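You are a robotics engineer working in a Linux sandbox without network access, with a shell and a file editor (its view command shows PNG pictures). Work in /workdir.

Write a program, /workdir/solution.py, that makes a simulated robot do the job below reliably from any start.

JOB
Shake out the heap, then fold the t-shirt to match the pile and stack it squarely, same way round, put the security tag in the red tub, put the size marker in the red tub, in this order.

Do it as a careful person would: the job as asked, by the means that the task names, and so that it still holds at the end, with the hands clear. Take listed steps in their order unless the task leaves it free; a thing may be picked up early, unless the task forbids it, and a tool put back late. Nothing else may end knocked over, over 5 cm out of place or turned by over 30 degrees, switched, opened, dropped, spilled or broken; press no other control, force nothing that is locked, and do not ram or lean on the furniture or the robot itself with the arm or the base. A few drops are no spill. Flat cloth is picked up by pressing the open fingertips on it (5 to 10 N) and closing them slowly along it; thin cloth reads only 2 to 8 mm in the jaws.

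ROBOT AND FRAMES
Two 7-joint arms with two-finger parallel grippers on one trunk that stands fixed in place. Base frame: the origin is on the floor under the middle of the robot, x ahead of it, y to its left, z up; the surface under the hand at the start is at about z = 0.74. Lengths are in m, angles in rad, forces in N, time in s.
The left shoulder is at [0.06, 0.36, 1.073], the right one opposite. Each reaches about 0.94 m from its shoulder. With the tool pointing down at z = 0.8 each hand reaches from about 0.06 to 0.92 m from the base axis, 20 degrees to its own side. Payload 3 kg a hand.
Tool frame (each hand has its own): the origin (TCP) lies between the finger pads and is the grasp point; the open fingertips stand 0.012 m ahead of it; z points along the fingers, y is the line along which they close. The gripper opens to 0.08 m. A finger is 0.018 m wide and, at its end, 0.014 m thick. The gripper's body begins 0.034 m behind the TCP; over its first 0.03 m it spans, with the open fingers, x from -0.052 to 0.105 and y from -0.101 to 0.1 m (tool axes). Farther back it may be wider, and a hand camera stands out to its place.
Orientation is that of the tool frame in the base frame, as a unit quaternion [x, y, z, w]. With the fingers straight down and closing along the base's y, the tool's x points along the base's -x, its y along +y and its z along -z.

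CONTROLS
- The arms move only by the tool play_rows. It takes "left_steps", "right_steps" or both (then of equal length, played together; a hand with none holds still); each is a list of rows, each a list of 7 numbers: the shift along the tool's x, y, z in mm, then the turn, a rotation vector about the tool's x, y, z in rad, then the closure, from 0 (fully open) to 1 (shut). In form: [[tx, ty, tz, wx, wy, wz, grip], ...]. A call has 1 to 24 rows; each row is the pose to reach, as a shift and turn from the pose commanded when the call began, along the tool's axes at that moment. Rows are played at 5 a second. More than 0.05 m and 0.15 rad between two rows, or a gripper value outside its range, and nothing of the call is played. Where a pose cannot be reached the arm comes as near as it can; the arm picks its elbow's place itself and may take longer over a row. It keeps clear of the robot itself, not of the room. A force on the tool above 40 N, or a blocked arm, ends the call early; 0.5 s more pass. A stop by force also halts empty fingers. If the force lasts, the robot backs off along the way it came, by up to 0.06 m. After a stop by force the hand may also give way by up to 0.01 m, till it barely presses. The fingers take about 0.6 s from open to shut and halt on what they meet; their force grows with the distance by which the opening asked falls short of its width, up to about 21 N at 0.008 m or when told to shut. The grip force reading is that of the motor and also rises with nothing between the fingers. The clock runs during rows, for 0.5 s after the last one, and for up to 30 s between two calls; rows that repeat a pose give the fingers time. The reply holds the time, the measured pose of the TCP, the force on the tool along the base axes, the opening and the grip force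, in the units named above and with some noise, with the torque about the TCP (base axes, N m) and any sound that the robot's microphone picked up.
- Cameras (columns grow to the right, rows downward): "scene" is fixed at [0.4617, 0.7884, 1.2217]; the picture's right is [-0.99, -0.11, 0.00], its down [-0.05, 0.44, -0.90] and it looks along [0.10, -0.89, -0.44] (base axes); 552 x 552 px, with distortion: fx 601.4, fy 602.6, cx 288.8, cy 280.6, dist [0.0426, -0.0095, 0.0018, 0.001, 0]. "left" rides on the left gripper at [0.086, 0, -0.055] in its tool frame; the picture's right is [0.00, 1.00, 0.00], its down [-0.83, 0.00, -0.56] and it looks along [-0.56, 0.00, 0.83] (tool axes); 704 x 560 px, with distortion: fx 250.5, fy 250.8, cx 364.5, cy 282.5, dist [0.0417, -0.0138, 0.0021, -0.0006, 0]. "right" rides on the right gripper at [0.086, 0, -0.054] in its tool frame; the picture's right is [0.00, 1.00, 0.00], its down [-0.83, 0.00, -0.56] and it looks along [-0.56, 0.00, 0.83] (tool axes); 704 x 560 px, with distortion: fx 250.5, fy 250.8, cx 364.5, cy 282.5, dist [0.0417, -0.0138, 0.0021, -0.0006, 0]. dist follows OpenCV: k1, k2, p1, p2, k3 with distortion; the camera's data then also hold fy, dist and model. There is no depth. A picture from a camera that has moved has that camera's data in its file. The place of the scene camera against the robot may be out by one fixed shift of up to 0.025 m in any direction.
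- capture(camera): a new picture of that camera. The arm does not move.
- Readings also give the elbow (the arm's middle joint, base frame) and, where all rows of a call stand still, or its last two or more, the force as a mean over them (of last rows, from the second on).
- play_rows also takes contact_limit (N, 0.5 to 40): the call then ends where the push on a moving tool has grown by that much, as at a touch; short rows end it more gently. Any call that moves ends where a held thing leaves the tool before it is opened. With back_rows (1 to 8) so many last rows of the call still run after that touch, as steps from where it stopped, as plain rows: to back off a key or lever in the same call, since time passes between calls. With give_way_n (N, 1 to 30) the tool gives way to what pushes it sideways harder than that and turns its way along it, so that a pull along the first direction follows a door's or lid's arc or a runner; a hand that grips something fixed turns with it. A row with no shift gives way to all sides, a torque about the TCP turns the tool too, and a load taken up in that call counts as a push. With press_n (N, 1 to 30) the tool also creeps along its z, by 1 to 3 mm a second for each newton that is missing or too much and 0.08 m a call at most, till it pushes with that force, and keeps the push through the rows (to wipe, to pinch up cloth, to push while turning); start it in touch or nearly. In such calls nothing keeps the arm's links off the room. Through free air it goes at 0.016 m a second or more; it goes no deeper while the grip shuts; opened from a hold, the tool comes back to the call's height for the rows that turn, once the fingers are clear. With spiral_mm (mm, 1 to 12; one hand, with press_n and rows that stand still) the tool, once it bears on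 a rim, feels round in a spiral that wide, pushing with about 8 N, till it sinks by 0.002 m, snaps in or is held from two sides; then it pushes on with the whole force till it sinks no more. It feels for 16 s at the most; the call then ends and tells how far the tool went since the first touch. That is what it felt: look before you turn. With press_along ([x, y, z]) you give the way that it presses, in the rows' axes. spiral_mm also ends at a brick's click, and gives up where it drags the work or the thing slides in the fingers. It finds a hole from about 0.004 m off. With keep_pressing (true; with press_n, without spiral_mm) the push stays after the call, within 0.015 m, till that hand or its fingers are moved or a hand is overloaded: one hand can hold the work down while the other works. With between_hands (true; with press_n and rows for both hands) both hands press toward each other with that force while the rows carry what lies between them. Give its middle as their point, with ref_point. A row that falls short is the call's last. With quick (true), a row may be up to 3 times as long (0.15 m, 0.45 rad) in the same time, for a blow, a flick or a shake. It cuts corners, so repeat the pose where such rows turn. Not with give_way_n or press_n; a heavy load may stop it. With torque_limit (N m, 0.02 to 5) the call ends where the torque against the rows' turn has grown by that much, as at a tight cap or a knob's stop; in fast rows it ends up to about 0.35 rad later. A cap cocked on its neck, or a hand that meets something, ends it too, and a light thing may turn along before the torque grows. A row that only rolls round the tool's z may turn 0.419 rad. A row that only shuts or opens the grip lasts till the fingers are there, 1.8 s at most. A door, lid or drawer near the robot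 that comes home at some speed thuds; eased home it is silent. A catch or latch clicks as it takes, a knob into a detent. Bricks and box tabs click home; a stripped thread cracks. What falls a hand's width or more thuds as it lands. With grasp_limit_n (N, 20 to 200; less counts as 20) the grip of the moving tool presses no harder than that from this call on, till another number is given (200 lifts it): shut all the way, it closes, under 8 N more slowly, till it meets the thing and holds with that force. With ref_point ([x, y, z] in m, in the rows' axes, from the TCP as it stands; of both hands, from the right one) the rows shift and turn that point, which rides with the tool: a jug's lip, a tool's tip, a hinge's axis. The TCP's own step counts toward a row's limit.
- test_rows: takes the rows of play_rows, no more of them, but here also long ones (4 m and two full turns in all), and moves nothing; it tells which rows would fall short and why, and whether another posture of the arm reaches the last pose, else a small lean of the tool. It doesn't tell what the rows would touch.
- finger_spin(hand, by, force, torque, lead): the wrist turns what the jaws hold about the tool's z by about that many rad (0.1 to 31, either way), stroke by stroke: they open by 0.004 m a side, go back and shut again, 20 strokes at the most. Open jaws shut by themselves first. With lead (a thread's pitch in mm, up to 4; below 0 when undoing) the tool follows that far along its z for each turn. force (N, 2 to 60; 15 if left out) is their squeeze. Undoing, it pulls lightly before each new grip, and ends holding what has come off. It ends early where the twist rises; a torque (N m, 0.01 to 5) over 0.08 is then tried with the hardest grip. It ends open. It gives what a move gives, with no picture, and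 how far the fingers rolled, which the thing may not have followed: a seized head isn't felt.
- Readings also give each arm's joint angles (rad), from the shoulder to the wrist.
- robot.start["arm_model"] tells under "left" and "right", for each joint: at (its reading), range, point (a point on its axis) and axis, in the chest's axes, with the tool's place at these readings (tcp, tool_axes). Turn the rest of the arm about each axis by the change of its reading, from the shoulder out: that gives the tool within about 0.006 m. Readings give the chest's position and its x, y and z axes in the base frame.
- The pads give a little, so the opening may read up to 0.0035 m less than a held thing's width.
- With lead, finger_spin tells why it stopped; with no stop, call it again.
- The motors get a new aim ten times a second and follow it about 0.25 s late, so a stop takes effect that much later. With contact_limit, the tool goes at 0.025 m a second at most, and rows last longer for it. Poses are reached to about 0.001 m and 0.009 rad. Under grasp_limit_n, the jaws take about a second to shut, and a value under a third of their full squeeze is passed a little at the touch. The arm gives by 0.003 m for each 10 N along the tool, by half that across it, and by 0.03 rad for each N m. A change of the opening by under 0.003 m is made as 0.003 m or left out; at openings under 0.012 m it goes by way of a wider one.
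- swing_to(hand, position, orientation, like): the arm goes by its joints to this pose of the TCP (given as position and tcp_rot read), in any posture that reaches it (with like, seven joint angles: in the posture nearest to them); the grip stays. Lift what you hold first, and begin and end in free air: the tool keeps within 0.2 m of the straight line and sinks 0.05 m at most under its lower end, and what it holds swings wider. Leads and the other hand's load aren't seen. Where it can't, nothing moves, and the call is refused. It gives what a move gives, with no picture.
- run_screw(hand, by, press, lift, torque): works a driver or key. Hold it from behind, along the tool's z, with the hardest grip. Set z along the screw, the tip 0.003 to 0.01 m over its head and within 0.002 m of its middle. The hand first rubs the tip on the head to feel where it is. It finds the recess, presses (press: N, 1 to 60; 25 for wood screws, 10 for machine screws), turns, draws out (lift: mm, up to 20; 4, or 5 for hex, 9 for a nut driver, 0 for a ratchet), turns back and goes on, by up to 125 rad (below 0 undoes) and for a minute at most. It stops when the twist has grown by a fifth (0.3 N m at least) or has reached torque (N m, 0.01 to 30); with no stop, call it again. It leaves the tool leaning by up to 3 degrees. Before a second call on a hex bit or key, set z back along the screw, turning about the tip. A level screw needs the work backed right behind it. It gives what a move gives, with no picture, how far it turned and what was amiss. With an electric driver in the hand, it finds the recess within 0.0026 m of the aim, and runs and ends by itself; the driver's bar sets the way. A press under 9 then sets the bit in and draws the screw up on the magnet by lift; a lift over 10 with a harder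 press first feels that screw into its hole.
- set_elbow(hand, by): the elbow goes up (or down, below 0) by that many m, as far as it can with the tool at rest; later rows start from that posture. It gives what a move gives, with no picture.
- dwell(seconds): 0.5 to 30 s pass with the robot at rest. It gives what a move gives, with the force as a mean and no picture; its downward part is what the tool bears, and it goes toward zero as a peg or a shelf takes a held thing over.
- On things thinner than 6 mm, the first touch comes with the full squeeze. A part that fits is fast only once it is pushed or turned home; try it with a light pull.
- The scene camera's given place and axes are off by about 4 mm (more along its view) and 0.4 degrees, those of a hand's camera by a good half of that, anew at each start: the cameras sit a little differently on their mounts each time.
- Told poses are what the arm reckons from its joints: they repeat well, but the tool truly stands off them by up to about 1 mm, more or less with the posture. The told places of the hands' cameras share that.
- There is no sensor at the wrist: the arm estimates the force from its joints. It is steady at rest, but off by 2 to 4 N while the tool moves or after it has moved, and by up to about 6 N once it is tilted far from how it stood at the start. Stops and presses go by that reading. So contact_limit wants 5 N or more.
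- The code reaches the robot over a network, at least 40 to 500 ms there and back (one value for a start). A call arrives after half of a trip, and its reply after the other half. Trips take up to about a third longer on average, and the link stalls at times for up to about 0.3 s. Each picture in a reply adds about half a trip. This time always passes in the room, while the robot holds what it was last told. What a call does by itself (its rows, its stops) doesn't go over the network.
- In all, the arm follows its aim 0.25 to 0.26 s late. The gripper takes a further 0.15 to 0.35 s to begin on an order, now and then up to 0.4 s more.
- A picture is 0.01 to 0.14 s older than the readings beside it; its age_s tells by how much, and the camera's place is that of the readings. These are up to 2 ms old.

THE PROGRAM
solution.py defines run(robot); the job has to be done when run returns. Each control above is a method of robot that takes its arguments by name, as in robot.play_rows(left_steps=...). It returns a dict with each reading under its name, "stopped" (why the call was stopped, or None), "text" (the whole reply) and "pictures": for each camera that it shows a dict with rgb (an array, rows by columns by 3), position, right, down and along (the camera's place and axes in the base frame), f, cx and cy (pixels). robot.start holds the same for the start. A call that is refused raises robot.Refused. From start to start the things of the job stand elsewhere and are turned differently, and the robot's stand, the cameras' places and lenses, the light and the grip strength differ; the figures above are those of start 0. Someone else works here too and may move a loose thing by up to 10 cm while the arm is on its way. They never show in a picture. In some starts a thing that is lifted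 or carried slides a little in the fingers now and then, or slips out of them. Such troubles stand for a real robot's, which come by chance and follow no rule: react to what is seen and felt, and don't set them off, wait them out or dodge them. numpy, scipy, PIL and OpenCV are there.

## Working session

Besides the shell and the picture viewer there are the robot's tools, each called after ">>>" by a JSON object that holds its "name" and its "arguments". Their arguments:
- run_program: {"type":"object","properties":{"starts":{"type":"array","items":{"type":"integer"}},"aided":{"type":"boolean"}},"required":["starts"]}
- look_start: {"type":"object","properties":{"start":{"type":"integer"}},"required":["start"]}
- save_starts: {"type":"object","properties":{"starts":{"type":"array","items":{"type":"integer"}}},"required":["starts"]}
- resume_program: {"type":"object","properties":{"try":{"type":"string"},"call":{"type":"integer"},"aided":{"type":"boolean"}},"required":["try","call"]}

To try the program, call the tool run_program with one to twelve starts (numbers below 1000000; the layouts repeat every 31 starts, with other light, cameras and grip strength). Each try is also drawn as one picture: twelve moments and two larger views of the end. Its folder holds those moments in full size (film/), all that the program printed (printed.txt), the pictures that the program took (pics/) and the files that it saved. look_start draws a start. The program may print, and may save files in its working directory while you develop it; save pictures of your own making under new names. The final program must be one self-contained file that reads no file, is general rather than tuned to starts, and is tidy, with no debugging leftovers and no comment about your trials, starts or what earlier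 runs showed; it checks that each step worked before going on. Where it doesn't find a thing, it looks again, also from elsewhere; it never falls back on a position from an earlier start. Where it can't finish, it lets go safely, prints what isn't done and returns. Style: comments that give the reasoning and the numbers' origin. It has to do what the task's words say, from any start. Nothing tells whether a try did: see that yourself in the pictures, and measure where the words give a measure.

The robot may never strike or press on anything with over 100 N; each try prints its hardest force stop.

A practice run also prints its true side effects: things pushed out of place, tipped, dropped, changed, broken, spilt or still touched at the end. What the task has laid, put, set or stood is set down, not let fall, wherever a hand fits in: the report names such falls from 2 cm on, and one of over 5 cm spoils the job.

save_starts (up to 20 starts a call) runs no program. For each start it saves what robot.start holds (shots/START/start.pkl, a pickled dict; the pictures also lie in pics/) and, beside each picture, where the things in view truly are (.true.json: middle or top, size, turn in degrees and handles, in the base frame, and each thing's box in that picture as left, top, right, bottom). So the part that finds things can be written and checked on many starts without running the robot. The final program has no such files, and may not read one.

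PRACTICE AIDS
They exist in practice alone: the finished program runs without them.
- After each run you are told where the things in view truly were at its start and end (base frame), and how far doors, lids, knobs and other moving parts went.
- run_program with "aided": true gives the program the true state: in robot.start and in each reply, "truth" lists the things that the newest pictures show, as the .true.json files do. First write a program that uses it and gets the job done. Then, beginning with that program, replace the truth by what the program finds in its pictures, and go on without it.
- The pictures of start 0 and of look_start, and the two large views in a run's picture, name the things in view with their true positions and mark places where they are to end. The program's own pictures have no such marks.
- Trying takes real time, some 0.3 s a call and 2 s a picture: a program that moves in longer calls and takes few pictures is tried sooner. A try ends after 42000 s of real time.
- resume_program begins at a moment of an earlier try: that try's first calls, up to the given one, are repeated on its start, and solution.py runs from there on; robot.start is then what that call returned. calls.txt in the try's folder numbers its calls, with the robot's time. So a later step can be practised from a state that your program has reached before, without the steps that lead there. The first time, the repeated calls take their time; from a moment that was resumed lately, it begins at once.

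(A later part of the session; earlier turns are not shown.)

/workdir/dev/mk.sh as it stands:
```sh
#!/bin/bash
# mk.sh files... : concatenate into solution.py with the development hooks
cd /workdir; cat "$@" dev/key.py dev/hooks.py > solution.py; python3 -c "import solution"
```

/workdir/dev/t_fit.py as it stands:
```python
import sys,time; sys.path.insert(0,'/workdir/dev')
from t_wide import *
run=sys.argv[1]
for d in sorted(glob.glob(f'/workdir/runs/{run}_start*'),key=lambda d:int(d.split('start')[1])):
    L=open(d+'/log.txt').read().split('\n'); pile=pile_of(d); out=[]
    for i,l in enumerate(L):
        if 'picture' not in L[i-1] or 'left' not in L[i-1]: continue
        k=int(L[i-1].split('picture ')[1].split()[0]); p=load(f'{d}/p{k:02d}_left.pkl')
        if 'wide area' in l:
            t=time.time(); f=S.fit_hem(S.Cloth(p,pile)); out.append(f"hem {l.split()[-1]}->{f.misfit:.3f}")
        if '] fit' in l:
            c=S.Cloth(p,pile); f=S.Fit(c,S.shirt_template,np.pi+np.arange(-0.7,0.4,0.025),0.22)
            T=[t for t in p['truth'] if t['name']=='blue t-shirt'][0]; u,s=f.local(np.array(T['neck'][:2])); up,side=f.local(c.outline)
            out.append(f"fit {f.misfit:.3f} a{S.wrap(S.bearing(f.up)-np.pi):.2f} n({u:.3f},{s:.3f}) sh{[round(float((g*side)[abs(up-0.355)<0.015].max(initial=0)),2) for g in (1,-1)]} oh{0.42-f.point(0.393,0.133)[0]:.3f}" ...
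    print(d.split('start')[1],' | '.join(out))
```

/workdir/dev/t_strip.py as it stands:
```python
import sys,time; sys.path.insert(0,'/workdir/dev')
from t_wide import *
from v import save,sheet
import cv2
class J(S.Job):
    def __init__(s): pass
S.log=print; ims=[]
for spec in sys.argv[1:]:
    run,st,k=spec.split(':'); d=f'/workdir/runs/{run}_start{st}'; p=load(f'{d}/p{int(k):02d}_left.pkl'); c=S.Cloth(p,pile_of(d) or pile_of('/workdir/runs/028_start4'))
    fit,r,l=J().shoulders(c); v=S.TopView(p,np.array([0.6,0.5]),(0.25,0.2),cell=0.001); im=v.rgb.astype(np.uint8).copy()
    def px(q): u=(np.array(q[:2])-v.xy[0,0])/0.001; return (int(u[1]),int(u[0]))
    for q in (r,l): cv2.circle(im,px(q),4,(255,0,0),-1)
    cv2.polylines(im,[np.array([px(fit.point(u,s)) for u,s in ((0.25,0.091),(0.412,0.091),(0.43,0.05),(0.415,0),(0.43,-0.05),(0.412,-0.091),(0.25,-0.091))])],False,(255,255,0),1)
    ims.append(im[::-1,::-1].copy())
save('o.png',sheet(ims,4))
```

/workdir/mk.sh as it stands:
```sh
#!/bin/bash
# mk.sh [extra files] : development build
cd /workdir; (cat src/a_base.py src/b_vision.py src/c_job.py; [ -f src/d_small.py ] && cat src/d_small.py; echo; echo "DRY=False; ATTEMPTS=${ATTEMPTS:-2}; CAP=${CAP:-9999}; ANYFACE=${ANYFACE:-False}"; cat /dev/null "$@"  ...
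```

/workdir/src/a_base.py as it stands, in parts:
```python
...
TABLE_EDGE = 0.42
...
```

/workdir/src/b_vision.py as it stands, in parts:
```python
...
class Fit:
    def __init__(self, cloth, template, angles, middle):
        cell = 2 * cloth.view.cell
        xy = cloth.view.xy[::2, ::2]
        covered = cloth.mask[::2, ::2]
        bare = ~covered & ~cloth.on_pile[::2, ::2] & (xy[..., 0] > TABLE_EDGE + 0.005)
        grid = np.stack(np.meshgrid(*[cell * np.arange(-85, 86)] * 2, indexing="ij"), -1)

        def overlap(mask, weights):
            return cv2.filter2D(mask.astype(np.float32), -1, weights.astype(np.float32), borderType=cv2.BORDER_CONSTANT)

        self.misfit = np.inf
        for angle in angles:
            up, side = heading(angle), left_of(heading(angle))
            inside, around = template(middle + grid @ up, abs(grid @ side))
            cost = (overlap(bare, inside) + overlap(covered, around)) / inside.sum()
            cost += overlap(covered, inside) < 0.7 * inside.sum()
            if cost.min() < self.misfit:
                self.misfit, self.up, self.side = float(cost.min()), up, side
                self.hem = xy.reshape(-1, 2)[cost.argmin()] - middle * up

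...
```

```bash
cd /workdir && grep -v "picture" runs/029_start9/log.txt | cut -c1-200; tail -22 runs/029_start9/moves.txt | cut -c1-330
```

```text
[   4.8s c5 r6] pile [0.576 0.183] 0.124 0.21 0.173 ([0.578, 0.186], np.float64(0.105))
[   7.3s c7 r10] heap [0.666 0.486] [0.669, 0.493, 0.77]
[  34.5s c14 r194] pinch r h0:17 g0.0
[  34.5s c14 r194] ok pr
[  39.4s c16 r200] pinch l s3:7 g0.0
[  60.9s c24 r223] ok far
[  65.6s c26 r228] STOP stopped in row 7 (left hand): the force on the tool passed its limit at 43 N (the readings are from after the 
[  65.6s c26 r228] FAIL st stopped in row 7 (left hand): the force on the tool passed its limit at 43 N (the readings are from after the stop); the commanded pose is now the measured one
[  70.0s c28 r232] STOP stopped in row 6 (left hand): the force on the tool passed its limit at 40 N (the readings are from after the 
[  70.0s c28 r232] FAIL st stopped in row 6 (left hand): the force on the tool passed its limit at 40 N (the readings are from after the stop); the commanded pose is now the measured one
[  72.2s c30 r235] ok pk
[  74.0s c32 r238] ok pk
14 34.5 {'press_n': 7} | r n4 [0.4563, 0.3778, 0.7569] gap 0.0 F [1.8, -1.9, 3.6] q [0.853, 1.276, 0.328, 1.059, -0.614, 0.382, -2.829]
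15 37.4 {'quick': True} | l n11 [0.5804, 0.6401, 0.7626] gap 0.0403 F [-0.6, 0.2, 0.5] q [-0.574, 0.649, 0.075, 2.026, -0.091, 0.468, -2.382]
16 39.4 {'press_n': 7} | l n4 [0.5804, 0.6396, 0.7526] gap 0.0 F [0.6, 0.3, 3.0] q [-0.564, 0.674, 0.065, 2.019, -0.101, 0.452, -2.37]
17 41.9 {'quick': True} | l n9 [0.6353, 0.6131, 1.1891] gap 0.0 F [0.3, 1.3, 1.4] q [-0.543, 0.22, 0.152, 1.48, -0.038, 1.443, -2.34] | r n9 [0.5041, 0.3473, 1.1873] gap 0.0 F [-2.0, 0.0, -1.4] q [0.784, 0.564, 0.195, 1.461, -0.731, -0.024, -2.531]
18 45.5 {} | l n14 [0.3646, 0.7341, 1.0478] gap 0.0 F [0.3, 0.7, -0.9] q [-0.73, -0.169, -0.154, 2.323, -0.028, 0.988, -2.817] | r n14 [0.3155, 0.4446, 1.0498] gap 0.0 F [-2.0, 0.2, -1.9] q [1.133, 0.737, 0.051, 1.435, -0.848, -0.077, -2.374]
19 49.6 {} | l n17 [0.8222, 0.5188, 0.8039] gap 0.0 F [1.1, 0.6, -1.5] q [-0.281, 1.037, 0.112, 1.176, -0.129, 0.838, -2.101] | r n17 [0.6881, 0.2541, 0.8022] gap 0.0 F [-1.9, -0.8, -0.6] q [0.578, 1.339, 0.314, 0.904, -0.653, 0.255, -2.793]
20 50.8 {} | l n2 [0.8317, 0.5146, 0.7682] gap 0.0 F [1.2, 1.8, -1.5] q [-0.274, 1.112, 0.112, 1.154, -0.134, 0.728, -2.089] | r n2 [0.69, 0.2551, 0.8012] gap 0.0 F [-1.3, -0.2, -1.1] q [0.583, 1.353, 0.316, 0.88, -0.649, 0.264, -2.8]
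21 52.5 {} | l n1 [0.8316, 0.5147, 0.7682] gap 0.022 F [1.1, 1.7, -1.3] q [-0.274, 1.112, 0.112, 1.154, -0.134, 0.728, -2.089] | r n1 [0.6899, 0.2551, 0.8012] gap 0.022 F [-1.3, -0.2, -1.0] q [0.583, 1.353, 0.316, 0.88, -0.649, 0.264, -2.8]
22 54.5 {} | l n6 [0.8406, 0.5013, 0.8574] gap 0.022 F [1.5, 0.9, -0.6] q [-0.265, 0.967, 0.129, 1.176, -0.133, 0.848, -2.07] | r n6 [0.6636, 0.1947, 0.8705] gap 0.022 F [-2.9, -1.2, -1.7] q [0.49, 0.949, 0.248, 1.436, -0.738, 0.098, -2.639]
23 56.3 {'quick': True} | r n4 [0.5508, 0.0504, 0.9815] gap 0.022 F [-0.8, -0.2, -0.1] q [1.244, 0.41, -0.682, 2.327, -0.473, -0.511, -2.569]
24 60.9 {'hand': 'right'} | r n0 [0.4499, -0.2799, 1.0499] gap 0.022 F [-0.9, 0.1, -1.7] q [0.218, -0.433, -0.014, 2.573, -0.007, 1.004, 0.208]
25 63.5 {'quick': True} | l n10 [0.7903, 0.4105, 0.7595] gap 0.08 F [1.6, 1.3, 0.5] q [0.024, 1.009, -0.124, 1.33, 0.141, 0.815, -0.602]
26 65.6 {'press_n': 4} | l n7 [0.8264, 0.4401, 0.7529] gap 0.08 F [1.1, 0.8, 0.0] q [-0.023, 1.187, -0.138, 1.011, 0.155, 0.96, -0.517]
      ['stops so far: 1, the hardest at 43 N', 'stopped in row 7 (left hand): the force on the tool passed its limit at 43 N (the readings are from after the stop); the commanded pose is now the measured one']
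27 68.2 {'quick': True} | l n8 [0.5303, 0.5191, 0.7588] gap 0.08 F [3.0, 1.6, -1.2] q [-0.161, 0.501, -0.131, 2.363, 0.218, 0.284, -0.806]
      ['stops so far: 1, the hardest at 43 N']
28 70.0 {'press_n': 4} | l n7 [0.5298, 0.4901, 0.7527] gap 0.08 F [1.0, 0.2, -1.2] q [-0.086, 0.508, -0.141, 2.382, 0.264, 0.264, -0.66]
      ['stops so far: 2, the hardest at 43 N', 'stopped in row 6 (left hand): the force on the tool passed its limit at 40 N (the readings are from after the stop); the commanded pose is now the measured one']
29 72.2 {'quick': True} | l n7 [0.4949, 0.1832, 0.95] gap 0.08 F [0.5, 1.8, 0.1] q [0.346, -0.103, 0.047, 2.602, -0.168, 0.463, 0.534]
      ['stops so far: 2, the hardest at 43 N']
31 74.0 {'quick': True} | l n3 [0.6956, 0.1842, 0.9504] gap 0.08 F [1.5, 0.1, 0.3] q [0.239, 0.73, 0.002, 1.255, 0.094, 1.55, 0.216]
      ['stops so far: 2, the hardest at 43 N']
```

```bash
cd /workdir && python3 - <<'E'
s=open('src/b_vision.py').read()
s=s.replace("bare = ~covered & ~cloth.on_pile[::2, ::2] & (xy[..., 0] > TABLE_EDGE + 0.005)","bare = (~covered & ~cloth.on_pile[::2, ::2]) * np.interp(TABLE_EDGE - xy[..., 0], (0, 0.04), (1, 0.3))")
open('src/b_vision.py','w').write(s)
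E
ATTEMPTS=1 ANYFACE=True CAP=120 ./mk.sh; python3 dev/t_strip.py 028:16:13 017:4:4 017:4:5 028:13:18; python3 dev/t_fit.py 028 | cut -c1-230;  python3 dev/t_fit.py 024 | sed 's/| fit.*//'
```

```text
strip 0.105 -0.25 0.228 [0.428 0.453] [0.476 0.631]
strip 0.022 -0.07 0.199 [0.422 0.431] [0.424 0.589]
strip 0.024 -0.1 0.201 [0.432 0.405] [0.438 0.565]
0 hem -0.0->0.000 | fit 0.042 a-0.50 n(0.418,-0.009) sh[0.23, 0.19] oh0.024 | fit 0.051 a-0.20 n(0.418,-0.009) sh[0.23, 0.16] oh-0.020
1 hem 14.9->0.061 | hem -0.0->-0.000 | fit 0.073 a-0.50 n(0.430,-0.004) sh[0.22, 0.14] oh0.012 | fit 0.097 a-0.20 n(0.429,-0.017) sh[0.23, 0.13] oh-0.036
2 hem 11.2->0.045 | hem 24.8->0.103 | hem 19.7->0.081 | hem 28.0->0.122
3 hem 15.4->0.063 | hem 0.6->0.002 | fit 0.076 a-0.42 n(0.418,0.017) sh[0.2, 0.19] oh0.024 | fit 0.077 a-0.02 n(0.418,0.013) sh[0.19, 0.18] oh-0.068 | fit 0.077 a-0.02 n(0.421,0.009) sh[0.19, 0.19] oh-0.072 | fit 0.080 a-0.07 n(0.
4 hem 0.2->0.000 | fit 0.058 a-0.45 n(0.427,-0.004) sh[0.21, 0.21] oh0.026 | fit 0.062 a-0.20 n(0.425,-0.001) sh[0.21, 0.18] oh-0.024
9 hem 11.5->0.047 | hem -0.0->-0.000 | fit 0.048 a-0.47 n(0.430,-0.009) sh[0.2, 0.22] oh0.027 | fit 0.099 a-0.10 n(0.421,-0.002) sh[0.22, 0.13] oh-0.039
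11 hem 13.1->0.052 | hem 0.0->0.000 | fit 0.049 a-0.42 n(0.431,-0.005) sh[0.22, 0.22] oh0.024 | fit 0.054 a-0.37 n(0.424,-0.000) sh[0.24, 0.21] oh0.018 | fit 0.057 a-0.17 n(0.419,-0.004) sh[0.22, 0.17] oh-0.014
13 hem 15.4->0.058 | hem 31.4->0.132 | hem 25.6->0.108 | hem 0.5->0.001 | fit 0.027 a-0.45 n(0.419,0.005) sh[0.24, 0.23] oh0.022 | fit 0.044 a-0.15 n(0.417,0.003) sh[0.23, 0.22] oh-0.025
14 hem 0.3->0.001 | fit 0.055 a-0.42 n(0.427,-0.009) sh[0.22, 0.23] oh0.032 | fit 0.049 a-0.15 n(0.423,-0.002) sh[0.22, 0.2] oh-0.025
16 hem 0.0->0.000 | fit 0.053 a-0.45 n(0.420,-0.000) sh[0.24, 0.23] oh0.022 | fit 0.060 a-0.22 n(0.418,-0.002) sh[0.22, 0.22] oh-0.010
18 hem 6.4->0.025 | hem 39.4->0.163
23 hem 30.4->0.128 | hem 0.0->0.000 | fit 0.165 a-0.37 n(0.423,-0.022) sh[0.17, 0.21] oh-0.014 | fit 0.086 a-0.12 n(0.420,-0.004) sh[0.24, 0.14] oh-0.048
0 hem 15.0->0.062
1 hem 14.9->0.060 | hem 2.2->0.008
2 hem 17.6->0.072 | hem 3.5->0.015 
3 hem 16.8->0.071
4 hem 13.6->0.056 | hem 0.0->-0.000 
5 hem 12.3->0.052 | hem 35.0->0.142 | hem 11.7->0.048
6 hem 17.9->0.076 | hem 12.8->0.052
13 hem 14.1->0.060
14 hem 22.4->0.094 | hem 22.1->0.092 | hem 0.2->0.001 
27 Traceback (most recent call last):
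  File "/workdir/dev/t_strip.py", line 10, in <module>
    fit,r,l=J().shoulders(c); v=S.TopView(p,np.array([0.6,0.5]),(0.25,0.2),cell=0.001); im=v.rgb.astype(np.uint8).copy()
            ~~~~~~~~~~~~~^^^
  File "/workdir/solution.py", line 764, in shoulders
    raise Mishap("the folded sides have come undone")
solution.Mishap: the folded sides have come undone
```

View /workdir/dev/o.png

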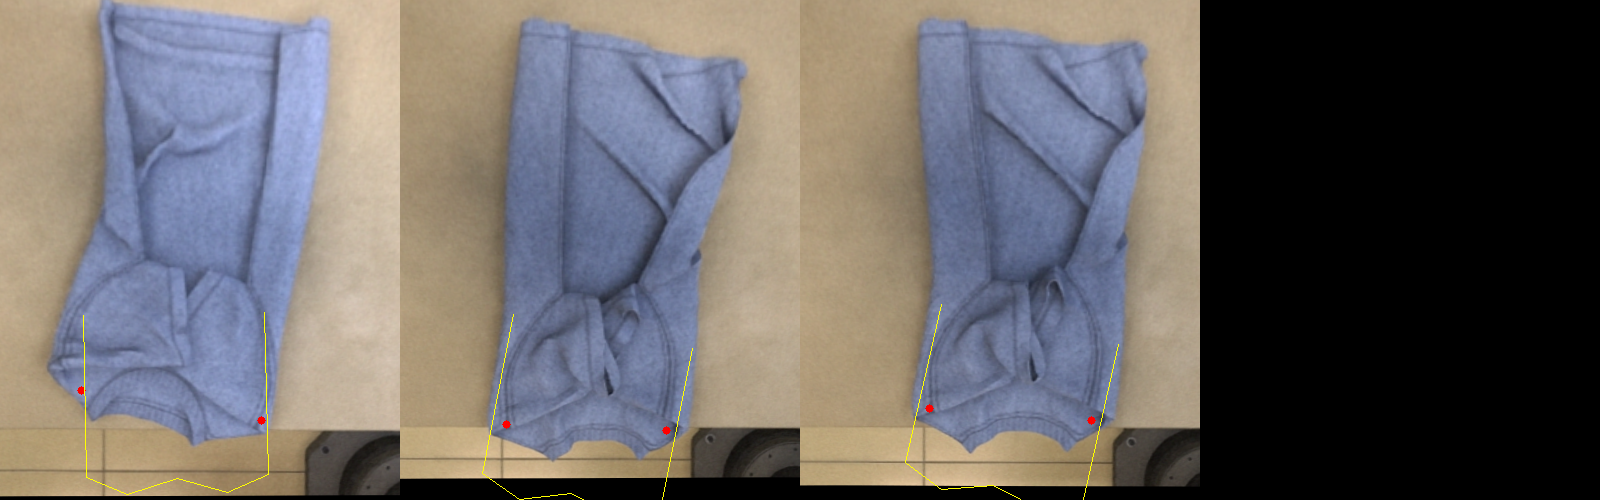

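>>> {"name": "run_program", "arguments": {"starts": [0,1,3,4,9,11,14,16,20,23,24,26], "aided": true}}

```text
start 0: the program ran to its end; ended at 214 s after 87 calls; force stops 0; side effects: none; picture: runs/030_start0/film.png
truly, at the start (base frame, m): blue t-shirt middle [0.651, 0.368, 0.77], its own corners (two of the hem, then the upper outer ends) [[0.722, 0.376, 0.742], [0.666, 0.369, 0.741], [0.615, 0.469, 0.741], [0.711, 0.292, 0.741]], the middle of its top edge [0.564, 0.394, 0.744], 20% lying open; security tag middle [0.487, -0.124, 0.749], turned 162.0 degrees; red tub top [0.598, -0.119, 0.743], turned -91.0 degrees; size marker middle [0.468, -0.172, 0.75], turned -82.0 degrees; lint sheet pack middle [0.615, -0.499, 0.807], turned -86.0 degrees; rim block pack middle [0.545, -0.499, 0.802], turned -85.0 degrees; display hook middle [0.735, -0.44, 0.807], turned -90.0 degrees; lint sheet pack middle [0.545, -0.582, 0.807], turned -85.0 degrees; display hook middle [0.735, -0.5, 0.807], turned -90.0 degrees; rim block pack middle [0.615, -0.582, 0.802], turned -94.0 degrees; display hook middle [0.735, -0.56, 0.807], turned -90.0 degrees; red tub middle [0.598, -0.119, 0.762], turned -91.0 degrees; folded blue t-shirt middle [0.577, 0.088, 0.771], turned -82.0 degrees; folded blue t-shirt middle [0.589, 0.098, 0.75], turned -84.0 degrees
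truly, at the end (base frame, m): blue t-shirt middle [0.619, 0.451, 0.748], its own corners (two of the hem, then the upper outer ends) [[0.801, 0.383, 0.751], [0.822, 0.561, 0.767], [0.501, 0.443, 0.757], [0.503, 0.492, 0.746]], the middle of its top edge [0.436, 0.477, 0.742], 54% lying open; security tag middle [0.487, -0.124, 0.749], turned 162.0 degrees; red tub top [0.598, -0.119, 0.743], turned -91.0 degrees; size marker middle [0.468, -0.172, 0.75], turned -82.0 degrees; folded blue t-shirt middle [0.577, 0.088, 0.771], turned -82.0 degrees; folded blue t-shirt middle [0.589, 0.098, 0.75], turned -84.0 degrees; rim block pack middle [0.545, -0.499, 0.802], turned -85.0 degrees; red tub middle [0.598, -0.119, 0.762], turned -91.0 degrees; lint sheet pack middle [0.615, -0.499, 0.807], turned -86.0 degrees; lint sheet pack middle [0.545, -0.582, 0.807], turned -85.0 degrees; clothes basket middle [0.871, -0.067, 0.765], turned -89.0 degrees; rim block pack middle [0.615, -0.582, 0.802], turned -94.0 degrees; display hook middle [0.735, -0.44, 0.807], turned -90.0 degrees

start 1: the program ran to its end; ended at 266 s after 113 calls; force stops 0; side effects: none; picture: runs/030_start1/film.png
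truly, at the start (base frame, m): blue t-shirt middle [0.668, 0.393, 0.77], its own corners (two of the hem, then the upper outer ends) [[0.598, 0.385, 0.742], [0.653, 0.391, 0.741], [0.705, 0.291, 0.741], [0.609, 0.468, 0.741]], the middle of its top edge [0.755, 0.366, 0.744], 20% lying open; security tag middle [0.482, -0.1, 0.749], turned -159.0 degrees; red tub top [0.653, -0.163, 0.743], turned -90.0 degrees; size marker middle [0.545, -0.14, 0.75], turned 71.0 degrees; folded blue t-shirt middle [0.571, 0.076, 0.771], turned -96.0 degrees; folded blue t-shirt middle [0.581, 0.074, 0.75], turned -98.0 degrees; rim block pack middle [0.545, -0.499, 0.802], turned -85.0 degrees; lint sheet pack middle [0.615, -0.499, 0.807], turned -86.0 degrees; red tub middle [0.653, -0.163, 0.762], turned -90.0 degrees; lint sheet pack middle [0.545, -0.582, 0.807], turned -85.0 degrees; display hook middle [0.735, -0.44, 0.807], turned -90.0 degrees; rim block pack middle [0.615, -0.582, 0.802], turned -94.0 degrees; display hook middle [0.735, -0.5, 0.807], turned -90.0 degrees
truly, at the end (base frame, m): blue t-shirt middle [0.573, 0.072, 0.797], its own corners (two of the hem, then the upper outer ends) [[0.677, 0.159, 0.785], [0.623, 0.006, 0.783], [0.632, 0.059, 0.785], [0.539, 0.182, 0.75]], the middle of its top edge [0.693, 0.085, 0.78], 30% lying open; security tag middle [0.482, -0.1, 0.749], turned -159.0 degrees; red tub top [0.653, -0.163, 0.743], turned -90.0 degrees; size marker middle [0.545, -0.14, 0.75], turned 71.0 degrees; rim block pack middle [0.545, -0.499, 0.802], turned -85.0 degrees; lint sheet pack middle [0.615, -0.499, 0.807], turned -86.0 degrees; red tub middle [0.653, -0.163, 0.762], turned -90.0 degrees; lint sheet pack middle [0.545, -0.582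, 0.807], turned -85.0 degrees; rim block pack middle [0.615, -0.582, 0.802], turned -94.0 degrees; display hook middle [0.735, -0.44, 0.807], turned -90.0 degrees

start 3: the program ran to its end; ended at 253 s after 123 calls; force stops 0; side effects: none; picture: runs/030_start3/film.png
truly, at the start (base frame, m): blue t-shirt middle [0.669, 0.493, 0.77], its own corners (two of the hem, then the upper outer ends) [[0.598, 0.485, 0.742], [0.653, 0.491, 0.741], [0.705, 0.391, 0.741], [0.609, 0.568, 0.741]], the middle of its top edge [0.756, 0.466, 0.744], 20% lying open; security tag middle [0.533, -0.047, 0.749], turned 75.0 degrees; red tub top [0.65, -0.057, 0.743], turned -85.0 degrees; size marker middle [0.549, -0.12, 0.75], turned -116.0 degrees; folded blue t-shirt middle [0.576, 0.174, 0.771], turned -79.0 degrees; folded blue t-shirt middle [0.587, 0.186, 0.75], turned -82.0 degrees; rim block pack middle [0.545, -0.399, 0.802], turned -85.0 degrees; lint sheet pack middle [0.615, -0.399, 0.807], turned -86.0 degrees; lint sheet pack middle [0.545, -0.482, 0.807], turned -86.0 degrees; red tub middle [0.65, -0.057, 0.762], turned -85.0 degrees; rim block pack middle [0.615, -0.482, 0.802], turned -94.0 degrees; display hook middle [0.735, -0.34, 0.807], turned -90.0 degrees; display hook middle [0.735, -0.4, 0.807], turned -90.0 degrees
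truly, at the end (base frame, m): blue t-shirt middle [0.58, 0.19, 0.794], its own corners (two of the hem, then the upper outer ends) [[0.668, 0.092, 0.773], [0.611, 0.275, 0.785], [0.612, 0.273, 0.782], [0.691, 0.139, 0.784]], the middle of its top edge [0.676, 0.202, 0.784], 32% lying open; security tag middle [0.533, -0.047, 0.749], turned 75.0 degrees; red tub top [0.65, -0.057, 0.743], turned -85.0 degrees; size marker middle [0.549, -0.12, 0.75], turned -116.0 degrees; rim block pack middle [0.545, -0.399, 0.802], turned -85.0 degrees; lint sheet pack middle [0.615, -0.399, 0.807], turned -86.0 degrees; lint sheet pack middle [0.545, -0.482, 0.807], turned -86.0 degrees; rim block pack middle [0.615, -0.482, 0.802], turned -94.0 degrees; display hook middle [0.735, -0.34, 0.807], turned -90.0 degrees; display hook middle [0.735, -0.4, 0.807], turned -90.0 degrees; red tub middle [0.65, -0.057, 0.762], turned -85.0 degrees; display hook middle [0.735, -0.46, 0.807], turned -90.0 degrees

start 4: the program ran to its end; ended at 289 s after 115 calls; force stops 0; side effects: none; picture: runs/030_start4/film.png
truly, at the start (base frame, m): blue t-shirt middle [0.668, 0.493, 0.77], its own corners (two of the hem, then the upper outer ends) [[0.598, 0.485, 0.742], [0.653, 0.491, 0.741], [0.705, 0.391, 0.741], [0.609, 0.568, 0.741]], the middle of its top edge [0.755, 0.466, 0.744], 20% lying open; security tag middle [0.517, -0.007, 0.751], turned -64.0 degrees; red tub top [0.577, -0.137, 0.743], turned -158.0 degrees; size marker middle [0.467, 0.004, 0.75], turned -133.0 degrees; folded blue t-shirt middle [0.567, 0.143, 0.771], turned -88.0 degrees; folded blue t-shirt middle [0.577, 0.148, 0.75], turned -90.0 degrees; red tub middle [0.577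, -0.137, 0.762], turned -158.0 degrees; rim block pack middle [0.545, -0.399, 0.802], turned -85.0 degrees; lint sheet pack middle [0.615, -0.399, 0.807], turned -86.0 degrees; lint sheet pack middle [0.545, -0.482, 0.807], turned -85.0 degrees; display hook middle [0.735, -0.34, 0.807], turned -90.0 degrees; rim block pack middle [0.615, -0.482, 0.802], turned -94.0 degrees; clothes basket middle [0.865, 0.026, 0.765], turned -90.0 degrees; display hook middle [0.735, -0.4, 0.807], turned -90.0 degrees
truly, at the end (base frame, m): blue t-shirt middle [0.562, 0.151, 0.798], its own corners (two of the hem, then the upper outer ends) [[0.664, 0.199, 0.793], [0.644, 0.129, 0.785], [0.613, 0.163, 0.791], [0.535, 0.237, 0.794]], the middle of its top edge [0.671, 0.167, 0.786], 28% lying open; security tag middle [0.517, -0.007, 0.751], turned -64.0 degrees; red tub top [0.577, -0.137, 0.743], turned -158.0 degrees; size marker middle [0.467, 0.004, 0.75], turned -133.0 degrees; rim block pack middle [0.545, -0.399, 0.802], turned -85.0 degrees; lint sheet pack middle [0.615, -0.399, 0.807], turned -86.0 degrees; lint sheet pack middle [0.545, -0.482, 0.807], turned -85.0 degrees; red tub middle [0.577, -0.137, 0.762], turned -158.0 degrees; rim block pack middle [0.615, -0.482, 0.802], turned -94.0 degrees; display hook middle [0.735, -0.34, 0.807], turned -90.0 degrees; display hook middle [0.735, -0.4, 0.807], turned -90.0 degrees; display hook middle [0.735, -0.46, 0.807], turned -90.0 degrees

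start 9: the program ran to its end; ended at 170 s after 64 calls; force stops 1, the hardest at 46 N; side effects: tee is still touched; picture: runs/030_start9/film.png
truly, at the start (base frame, m): blue t-shirt middle [0.669, 0.493, 0.77], its own corners (two of the hem, then the upper outer ends) [[0.598, 0.485, 0.742], [0.653, 0.491, 0.741], [0.705, 0.391, 0.741], [0.609, 0.568, 0.741]], the middle of its top edge [0.756, 0.466, 0.744], 20% lying open; security tag middle [0.509, -0.034, 0.749], turned 153.0 degrees; red tub top [0.636, -0.013, 0.743], turned -88.0 degrees; size marker middle [0.552, -0.113, 0.75], turned -162.0 degrees; lint sheet pack middle [0.615, -0.399, 0.807], turned -86.0 degrees; folded blue t-shirt middle [0.578, 0.186, 0.771], turned -84.0 degrees; rim block pack middle [0.545, -0.399, 0.802], turned -85.0 degrees; display hook middle [0.735, -0.34, 0.807], turned -90.0 degrees; display hook middle [0.735, -0.4, 0.807], turned -90.0 degrees; folded blue t-shirt middle [0.59, 0.195, 0.75], turned -87.0 degrees; rim block pack middle [0.615, -0.482, 0.802], turned -94.0 degrees; lint sheet pack middle [0.545, -0.482, 0.807], turned -86.0 degrees; display hook middle [0.735, -0.46, 0.807], turned -90.0 degrees; red tub middle [0.636, -0.013, 0.762], turned -88.0 degrees; clothes basket middle [0.877, 0.115, 0.765], turned -91.0 degrees
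truly, at the end (base frame, m): blue t-shirt middle [0.608, 0.455, 0.745], its own corners (two of the hem, then the upper outer ends) [[0.835, 0.572, 0.758], [0.747, 0.284, 0.765], [0.455, 0.279, 0.748], [0.542, 0.7, 0.745]], the middle of its top edge [0.421, 0.478, 0.75], 86% lying open; security tag middle [0.509, -0.034, 0.749], turned 153.0 degrees; red tub top [0.636, -0.013, 0.743], turned -88.0 degrees; size marker middle [0.552, -0.113, 0.75], turned -162.0 degrees; rim block pack middle [0.545, -0.399, 0.802], turned -85.0 degrees; folded blue t-shirt middle [0.59, 0.195, 0.75], turned -87.0 degrees; folded blue t-shirt middle [0.578, 0.186, 0.771], turned -84.0 degrees; lint sheet pack middle [0.615, -0.399, 0.807], turned -86.0 degrees; lint sheet pack middle [0.545, -0.482, 0.807], turned -86.0 degrees; rim block pack middle [0.615, -0.482, 0.802], turned -94.0 degrees; display hook middle [0.735, -0.34, 0.807], turned -90.0 degrees; display hook middle [0.735, -0.4, 0.807], turned -90.0 degrees; red tub middle [0.636, -0.013, 0.762], turned -88.0 degrees; display hook middle [0.735, -0.46, 0.807], turned -90.0 degrees

start 11: the program ran to its end; ended at 275 s after 124 calls; force stops 0; side effects: none; picture: runs/030_start11/film.png
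truly, at the start (base frame, m): blue t-shirt middle [0.669, 0.393, 0.77], its own corners (two of the hem, then the upper outer ends) [[0.598, 0.385, 0.742], [0.653, 0.391, 0.741], [0.705, 0.291, 0.741], [0.609, 0.468, 0.741]], the middle of its top edge [0.756, 0.366, 0.744], 20% lying open; security tag middle [0.519, -0.183, 0.749], turned 98.0 degrees; red tub top [0.652, -0.127, 0.743], turned -102.0 degrees; size marker middle [0.54, -0.104, 0.75], turned 45.0 degrees; folded blue t-shirt middle [0.579, 0.122, 0.771], turned -82.0 degrees; rim block pack middle [0.545, -0.499, 0.802], turned -85.0 degrees; folded blue t-shirt middle [0.59, 0.132, 0.75], turned -85.0 degrees; lint sheet pack middle [0.615, -0.499, 0.807], turned -86.0 degrees; lint sheet pack middle [0.545, -0.582, 0.807], turned -86.0 degrees; display hook middle [0.735, -0.44, 0.807], turned -90.0 degrees; red tub middle [0.652, -0.127, 0.762], turned -102.0 degrees; rim block pack middle [0.615, -0.582, 0.802], turned -94.0 degrees; display hook middle [0.735, -0.5, 0.807], turned -90.0 degrees; display hook middle [0.735, -0.56, 0.807], turned -90.0 degrees
truly, at the end (base frame, m): blue t-shirt middle [0.584, 0.132, 0.797], its own corners (two of the hem, then the upper outer ends) [[0.684, 0.095, 0.792], [0.629, 0.234, 0.772], [0.583, 0.123, 0.798], [0.606, 0.114, 0.788]], the middle of its top edge [0.686, 0.153, 0.786], 30% lying open; security tag middle [0.519, -0.183, 0.749], turned 98.0 degrees; red tub top [0.652, -0.127, 0.743], turned -102.0 degrees; size marker middle [0.54, -0.104, 0.75], turned 45.0 degrees; rim block pack middle [0.545, -0.499, 0.802], turned -85.0 degrees; lint sheet pack middle [0.615, -0.499, 0.807], turned -86.0 degrees; red tub middle [0.652, -0.127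, 0.762], turned -102.0 degrees; lint sheet pack middle [0.545, -0.582, 0.807], turned -86.0 degrees; rim block pack middle [0.615, -0.582, 0.802], turned -94.0 degrees; display hook middle [0.735, -0.44, 0.807], turned -90.0 degrees

start 14: the program ran to its end; ended at 186 s after 80 calls; force stops 0; side effects: none; picture: runs/030_start14/film.png
truly, at the start (base frame, m): blue t-shirt middle [0.669, 0.293, 0.77], its own corners (two of the hem, then the upper outer ends) [[0.598, 0.285, 0.742], [0.653, 0.291, 0.741], [0.705, 0.191, 0.741], [0.609, 0.368, 0.741]], the middle of its top edge [0.755, 0.266, 0.744], 20% lying open; security tag middle [0.482, -0.199, 0.749], turned 93.0 degrees; red tub top [0.655, -0.247, 0.743], turned -81.0 degrees; size marker middle [0.552, -0.274, 0.75], turned 7.0 degrees; rim block pack middle [0.545, -0.599, 0.802], turned -85.0 degrees; lint sheet pack middle [0.615, -0.599, 0.807], turned -86.0 degrees; folded blue t-shirt middle [0.582, -0.05, 0.771], turned -85.0 degrees; folded blue t-shirt middle [0.594, -0.042, 0.75], turned -87.0 degrees; red tub middle [0.655, -0.247, 0.762], turned -81.0 degrees; display hook middle [0.735, -0.54, 0.807], turned -90.0 degrees; lint sheet pack middle [0.545, -0.682, 0.807], turned -85.0 degrees; rim block pack middle [0.615, -0.682, 0.802], turned -94.0 degrees; display hook middle [0.735, -0.6, 0.807], turned -90.0 degrees; display hook middle [0.735, -0.66, 0.807], turned -90.0 degrees; clothes basket middle [0.885, -0.124, 0.765], turned -83.0 degrees
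truly, at the end (base frame, m): blue t-shirt middle [0.619, 0.474, 0.744], its own corners (two of the hem, then the upper outer ends) [[0.876, 0.569, 0.752], [0.798, 0.284, 0.756], [0.459, 0.265, 0.744], [0.529, 0.645, 0.756]], the middle of its top edge [0.421, 0.521, 0.743], 96% lying open; security tag middle [0.482, -0.199, 0.749], turned 93.0 degrees; red tub top [0.655, -0.247, 0.743], turned -81.0 degrees; size marker middle [0.552, -0.274, 0.75], turned 7.0 degrees; folded blue t-shirt middle [0.582, -0.05, 0.771], turned -85.0 degrees; folded blue t-shirt middle [0.594, -0.042, 0.75], turned -87.0 degrees; red tub middle [0.655, -0.247, 0.762], turned -81.0 degrees; rim block pack middle [0.545, -0.599, 0.802], turned -85.0 degrees; lint sheet pack middle [0.615, -0.599, 0.807], turned -86.0 degrees

start 16: the program ran to its end; ended at 141 s after 60 calls; force stops 0; side effects: tee is still touched; picture: runs/030_start16/film.png
truly, at the start (base frame, m): blue t-shirt middle [0.651, 0.468, 0.77], its own corners (two of the hem, then the upper outer ends) [[0.722, 0.476, 0.742], [0.666, 0.469, 0.741], [0.615, 0.569, 0.741], [0.711, 0.392, 0.741]], the middle of its top edge [0.564, 0.494, 0.744], 20% lying open; security tag middle [0.464, -0.008, 0.749], turned 67.0 degrees; red tub top [0.634, -0.034, 0.743], turned -94.0 degrees; size marker middle [0.484, -0.105, 0.75], turned 106.0 degrees; rim block pack middle [0.545, -0.399, 0.802], turned -85.0 degrees; lint sheet pack middle [0.615, -0.399, 0.807], turned -86.0 degrees; red tub middle [0.634, -0.034, 0.762], turned -94.0 degrees; folded blue t-shirt middle [0.571, 0.157, 0.771], turned -93.0 degrees; display hook middle [0.735, -0.34, 0.807], turned -90.0 degrees;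 folded blue t-shirt middle [0.581, 0.157, 0.75], turned -96.0 degrees; lint sheet pack middle [0.545, -0.482, 0.807], turned -85.0 degrees; display hook middle [0.735, -0.4, 0.807], turned -90.0 degrees; rim block pack middle [0.615, -0.482, 0.802], turned -94.0 degrees; display hook middle [0.735, -0.46, 0.807], turned -90.0 degrees
truly, at the end (base frame, m): blue t-shirt middle [0.653, 0.384, 0.752], its own corners (two of the hem, then the upper outer ends) [[0.625, 0.612, 0.742], [0.794, 0.576, 0.745], [0.571, 0.348, 0.748], [0.512, 0.333, 0.741]], the middle of its top edge [0.65, 0.209, 0.789], 62% lying open; security tag middle [0.464, -0.008, 0.749], turned 67.0 degrees; red tub top [0.634, -0.034, 0.743], turned -94.0 degrees; size marker middle [0.484, -0.105, 0.75], turned 106.0 degrees; folded blue t-shirt middle [0.581, 0.157, 0.75], turned -96.0 degrees; folded blue t-shirt middle [0.571, 0.157, 0.771], turned -93.0 degrees; rim block pack middle [0.545, -0.399, 0.802], turned -85.0 degrees; lint sheet pack middle [0.615, -0.399, 0.807], turned -86.0 degrees; lint sheet pack middle [0.545, -0.482, 0.807], turned -85.0 degrees; rim block pack middle [0.615, -0.482, 0.802], turned -94.0 degrees; red tub middle [0.634, -0.034, 0.762], turned -94.0 degrees; display hook middle [0.735, -0.34, 0.807], turned -90.0 degrees; display hook middle [0.735, -0.4, 0.807], turned -90.0 degrees; display hook middle [0.735, -0.46, 0.807], turned -90.0 degrees
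EXC 
    ~~~~~~~~~~~~~^^
  File "solution.py", line 635, in open_out
    T_cap()  #dev
    ~~~~~^^
  File "solution.py", line 910, in T_cap
    if _NOW['t']>CAP: raise RuntimeError('cap')
                      ^^^^^^^^^^^^^^^^^^^^^^^^^
RuntimeError: cap

start 20: the program ran to its end; ended at 197 s after 86 calls; force stops 0; side effects: tee is still touched; picture: runs/030_start20/film.png
truly, at the start (base frame, m): blue t-shirt middle [0.651, 0.417, 0.77], its own corners (two of the hem, then the upper outer ends) [[0.722, 0.425, 0.742], [0.667, 0.419, 0.741], [0.615, 0.519, 0.741], [0.711, 0.342, 0.741]], the middle of its top edge [0.564, 0.444, 0.744], 20% lying open; security tag middle [0.513, -0.127, 0.749], turned 34.0 degrees; red tub top [0.654, -0.072, 0.743], turned -91.0 degrees; size marker middle [0.476, -0.061, 0.75], turned 10.0 degrees; folded blue t-shirt middle [0.587, 0.129, 0.771], turned -86.0 degrees; folded blue t-shirt middle [0.599, 0.136, 0.75], turned -89.0 degrees; rim block pack middle [0.545, -0.449, 0.802], turned -85.0 degrees; lint sheet pack middle [0.615, -0.449, 0.807], turned -86.0 degrees; display hook middle [0.735, -0.39, 0.807], turned -90.0 degrees; lint sheet pack middle [0.545, -0.532, 0.807], turned -86.0 degrees; display hook middle [0.735, -0.45, 0.807], turned -90.0 degrees; rim block pack middle [0.615, -0.532, 0.802], turned -94.0 degrees; red tub middle [0.654, -0.072, 0.762], turned -91.0 degrees; display hook middle [0.735, -0.51, 0.807], turned -90.0 degrees
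truly, at the end (base frame, m): blue t-shirt middle [0.677, 0.397, 0.75], its own corners (two of the hem, then the upper outer ends) [[0.854, 0.606, 0.742], [0.619, 0.471, 0.75], [0.722, 0.213, 0.755], [0.57, 0.553, 0.741]], the middle of its top edge [0.537, 0.316, 0.75], 54% lying open; security tag middle [0.513, -0.127, 0.749], turned 34.0 degrees; red tub top [0.654, -0.072, 0.743], turned -91.0 degrees; size marker middle [0.476, -0.061, 0.75], turned 10.0 degrees; folded blue t-shirt middle [0.599, 0.136, 0.75], turned -89.0 degrees; folded blue t-shirt middle [0.587, 0.129, 0.771], turned -86.0 degrees; rim block pack middle [0.545, -0.449, 0.802], turned -85.0 degrees; lint sheet pack middle [0.615, -0.449, 0.807], turned -86.0 degrees; lint sheet pack middle [0.545, -0.532, 0.807], turned -86.0 degrees; rim block pack middle [0.615, -0.532, 0.802], turned -94.0 degrees; red tub middle [0.654, -0.072, 0.762], turned -91.0 degrees; display hook middle [0.735, -0.39, 0.807], turned -90.0 degrees; display hook middle [0.735, -0.45, 0.807], turned -90.0 degrees
EXC 
    ~~~~~~~~~~~~~^^
  File "solution.py", line 635, in open_out
    T_cap()  #dev
    ~~~~~^^
  File "solution.py", line 910, in T_cap
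    if _NOW['t']>CAP: raise RuntimeError('cap')
                      ^^^^^^^^^^^^^^^^^^^^^^^^^
RuntimeError: cap

start 23: the program ran to its end; ended at 206 s after 85 calls; force stops 0; side effects: none; picture: runs/030_start23/film.png
truly, at the start (base frame, m): blue t-shirt middle [0.719, 0.293, 0.77], its own corners (two of the hem, then the upper outer ends) [[0.648, 0.285, 0.742], [0.703, 0.291, 0.741], [0.755, 0.191, 0.741], [0.659, 0.368, 0.741]], the middle of its top edge [0.805, 0.266, 0.744], 20% lying open; security tag middle [0.529, -0.294, 0.749], turned -143.0 degrees; red tub top [0.641, -0.194, 0.743], turned -96.0 degrees; size marker middle [0.531, -0.234, 0.75], turned 10.0 degrees; folded blue t-shirt middle [0.617, 0.004, 0.771], turned -94.0 degrees; folded blue t-shirt middle [0.627, 0.003, 0.75], turned -97.0 degrees; red tub middle [0.641, -0.194, 0.762], turned -96.0 degrees; rim block pack middle [0.595, -0.599, 0.802], turned -85.0 degrees; lint sheet pack middle [0.665, -0.599, 0.807], turned -86.0 degrees
truly, at the end (base frame, m): blue t-shirt middle [0.598, 0.449, 0.737], its own corners (two of the hem, then the upper outer ends) [[0.677, 0.24, 0.767], [0.816, 0.502, 0.761], [0.548, 0.644, 0.755], [0.455, 0.295, 0.662]], the middle of its top edge [0.464, 0.547, 0.701], 78% lying open; security tag middle [0.529, -0.294, 0.749], turned -143.0 degrees; red tub top [0.641, -0.194, 0.743], turned -96.0 degrees; size marker middle [0.531, -0.234, 0.75], turned 10.0 degrees; red tub middle [0.641, -0.194, 0.762], turned -96.0 degrees; folded blue t-shirt middle [0.617, 0.004, 0.771], turned -94.0 degrees; rim block pack middle [0.595, -0.599, 0.802], turned -85.0 degrees

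start 24: the program ran to its end; ended at 255 s after 115 calls; force stops 0; side effects: none; picture: runs/030_start24/film.png
truly, at the start (base frame, m): blue t-shirt middle [0.651, 0.468, 0.77], its own corners (two of the hem, then the upper outer ends) [[0.722, 0.476, 0.742], [0.666, 0.469, 0.741], [0.615, 0.569, 0.741], [0.711, 0.392, 0.741]], the middle of its top edge [0.564, 0.494, 0.744], 20% lying open; security tag middle [0.507, -0.062, 0.751], turned -78.0 degrees; red tub top [0.636, -0.082, 0.743], turned -176.0 degrees; size marker middle [0.46, -0.043, 0.75], turned -134.0 degrees; rim block pack middle [0.545, -0.399, 0.802], turned -85.0 degrees; lint sheet pack middle [0.615, -0.399, 0.807], turned -86.0 degrees; folded blue t-shirt middle [0.562, 0.152, 0.771], turned -92.0 degrees; red tub middle [0.636, -0.082, 0.762], turned -176.0 degrees; folded blue t-shirt middle [0.572, 0.153, 0.75], turned -95.0 degrees; lint sheet pack middle [0.545, -0.482, 0.807], turned -85.0 degrees; display hook middle [0.735, -0.34, 0.807], turned -90.0 degrees; rim block pack middle [0.615, -0.482, 0.802], turned -94.0 degrees; display hook middle [0.735, -0.4, 0.807], turned -90.0 degrees; display hook middle [0.735, -0.46, 0.807], turned -90.0 degrees
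truly, at the end (base frame, m): blue t-shirt middle [0.559, 0.159, 0.793], its own corners (two of the hem, then the upper outer ends) [[0.628, 0.131, 0.789], [0.6, 0.284, 0.742], [0.608, 0.161, 0.79], [0.603, 0.147, 0.799]], the middle of its top edge [0.665, 0.149, 0.789], 31% lying open; security tag middle [0.507, -0.062, 0.751], turned -78.0 degrees; red tub top [0.636, -0.082, 0.743], turned -176.0 degrees; size marker middle [0.46, -0.043, 0.75], turned -134.0 degrees; rim block pack middle [0.545, -0.399, 0.802], turned -85.0 degrees; lint sheet pack middle [0.615, -0.399, 0.807], turned -86.0 degrees; lint sheet pack middle [0.545, -0.482, 0.807], turned -85.0 degrees; rim block pack middle [0.615, -0.482, 0.802], turned -94.0 degrees; red tub middle [0.636, -0.082, 0.762], turned -176.0 degrees; display hook middle [0.735, -0.34, 0.807], turned -90.0 degrees; display hook middle [0.735, -0.4, 0.807], turned -90.0 degrees; display hook middle [0.735, -0.46, 0.807], turned -90.0 degrees

start 26: the program ran to its end; ended at 270 s after 120 calls; force stops 0; side effects: none; picture: runs/030_start26/film.png
truly, at the start (base frame, m): blue t-shirt middle [0.668, 0.393, 0.77], its own corners (two of the hem, then the upper outer ends) [[0.598, 0.385, 0.742], [0.653, 0.391, 0.741], [0.705, 0.291, 0.741], [0.609, 0.468, 0.741]], the middle of its top edge [0.755, 0.366, 0.744], 20% lying open; security tag middle [0.52, -0.115, 0.749], turned 163.0 degrees; red tub top [0.647, -0.145, 0.743], turned -93.0 degrees; size marker middle [0.513, -0.182, 0.75], turned -146.0 degrees; folded blue t-shirt middle [0.58, 0.041, 0.771], turned -89.0 degrees; folded blue t-shirt middle [0.59, 0.045, 0.75], turned -91.0 degrees; rim block pack middle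 [0.545, -0.499, 0.802], turned -85.0 degrees; lint sheet pack middle [0.615, -0.499, 0.807], turned -86.0 degrees; red tub middle [0.647, -0.145, 0.762], turned -93.0 degrees; lint sheet pack middle [0.545, -0.582, 0.807], turned -85.0 degrees; display hook middle [0.735, -0.44, 0.807], turned -90.0 degrees; clothes basket middle [0.876, 0.006, 0.765], turned -97.0 degrees; rim block pack middle [0.615, -0.582, 0.802], turned -94.0 degrees; display hook middle [0.735, -0.5, 0.807], turned -90.0 degrees
truly, at the end (base frame, m): blue t-shirt middle [0.582, 0.037, 0.791], its own corners (two of the hem, then the upper outer ends) [[0.655, 0.049, 0.792], [0.635, -0.08, 0.742], [0.656, 0.01, 0.783], [0.623, 0.118, 0.793]], the middle of its top edge [0.699, 0.05, 0.781], 33% lying open; security tag middle [0.52, -0.115, 0.749], turned 163.0 degrees; red tub top [0.647, -0.145, 0.743], turned -93.0 degrees; size marker middle [0.513, -0.182, 0.75], turned -146.0 degrees; rim block pack middle [0.545, -0.499, 0.802], turned -85.0 degrees; lint sheet pack middle [0.615, -0.499, 0.807], turned -86.0 degrees; red tub middle [0.647, -0.145, 0.762], turned -93.0 degrees; lint sheet pack middle [0.545, -0.582, 0.807], turned -85.0 degrees; rim block pack middle [0.615, -0.582, 0.802], turned -94.0 degrees; display hook middle [0.735, -0.44, 0.807], turned -90.0 degrees; folded blue t-shirt middle [0.58, 0.041, 0.771], turned -89.0 degrees
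```

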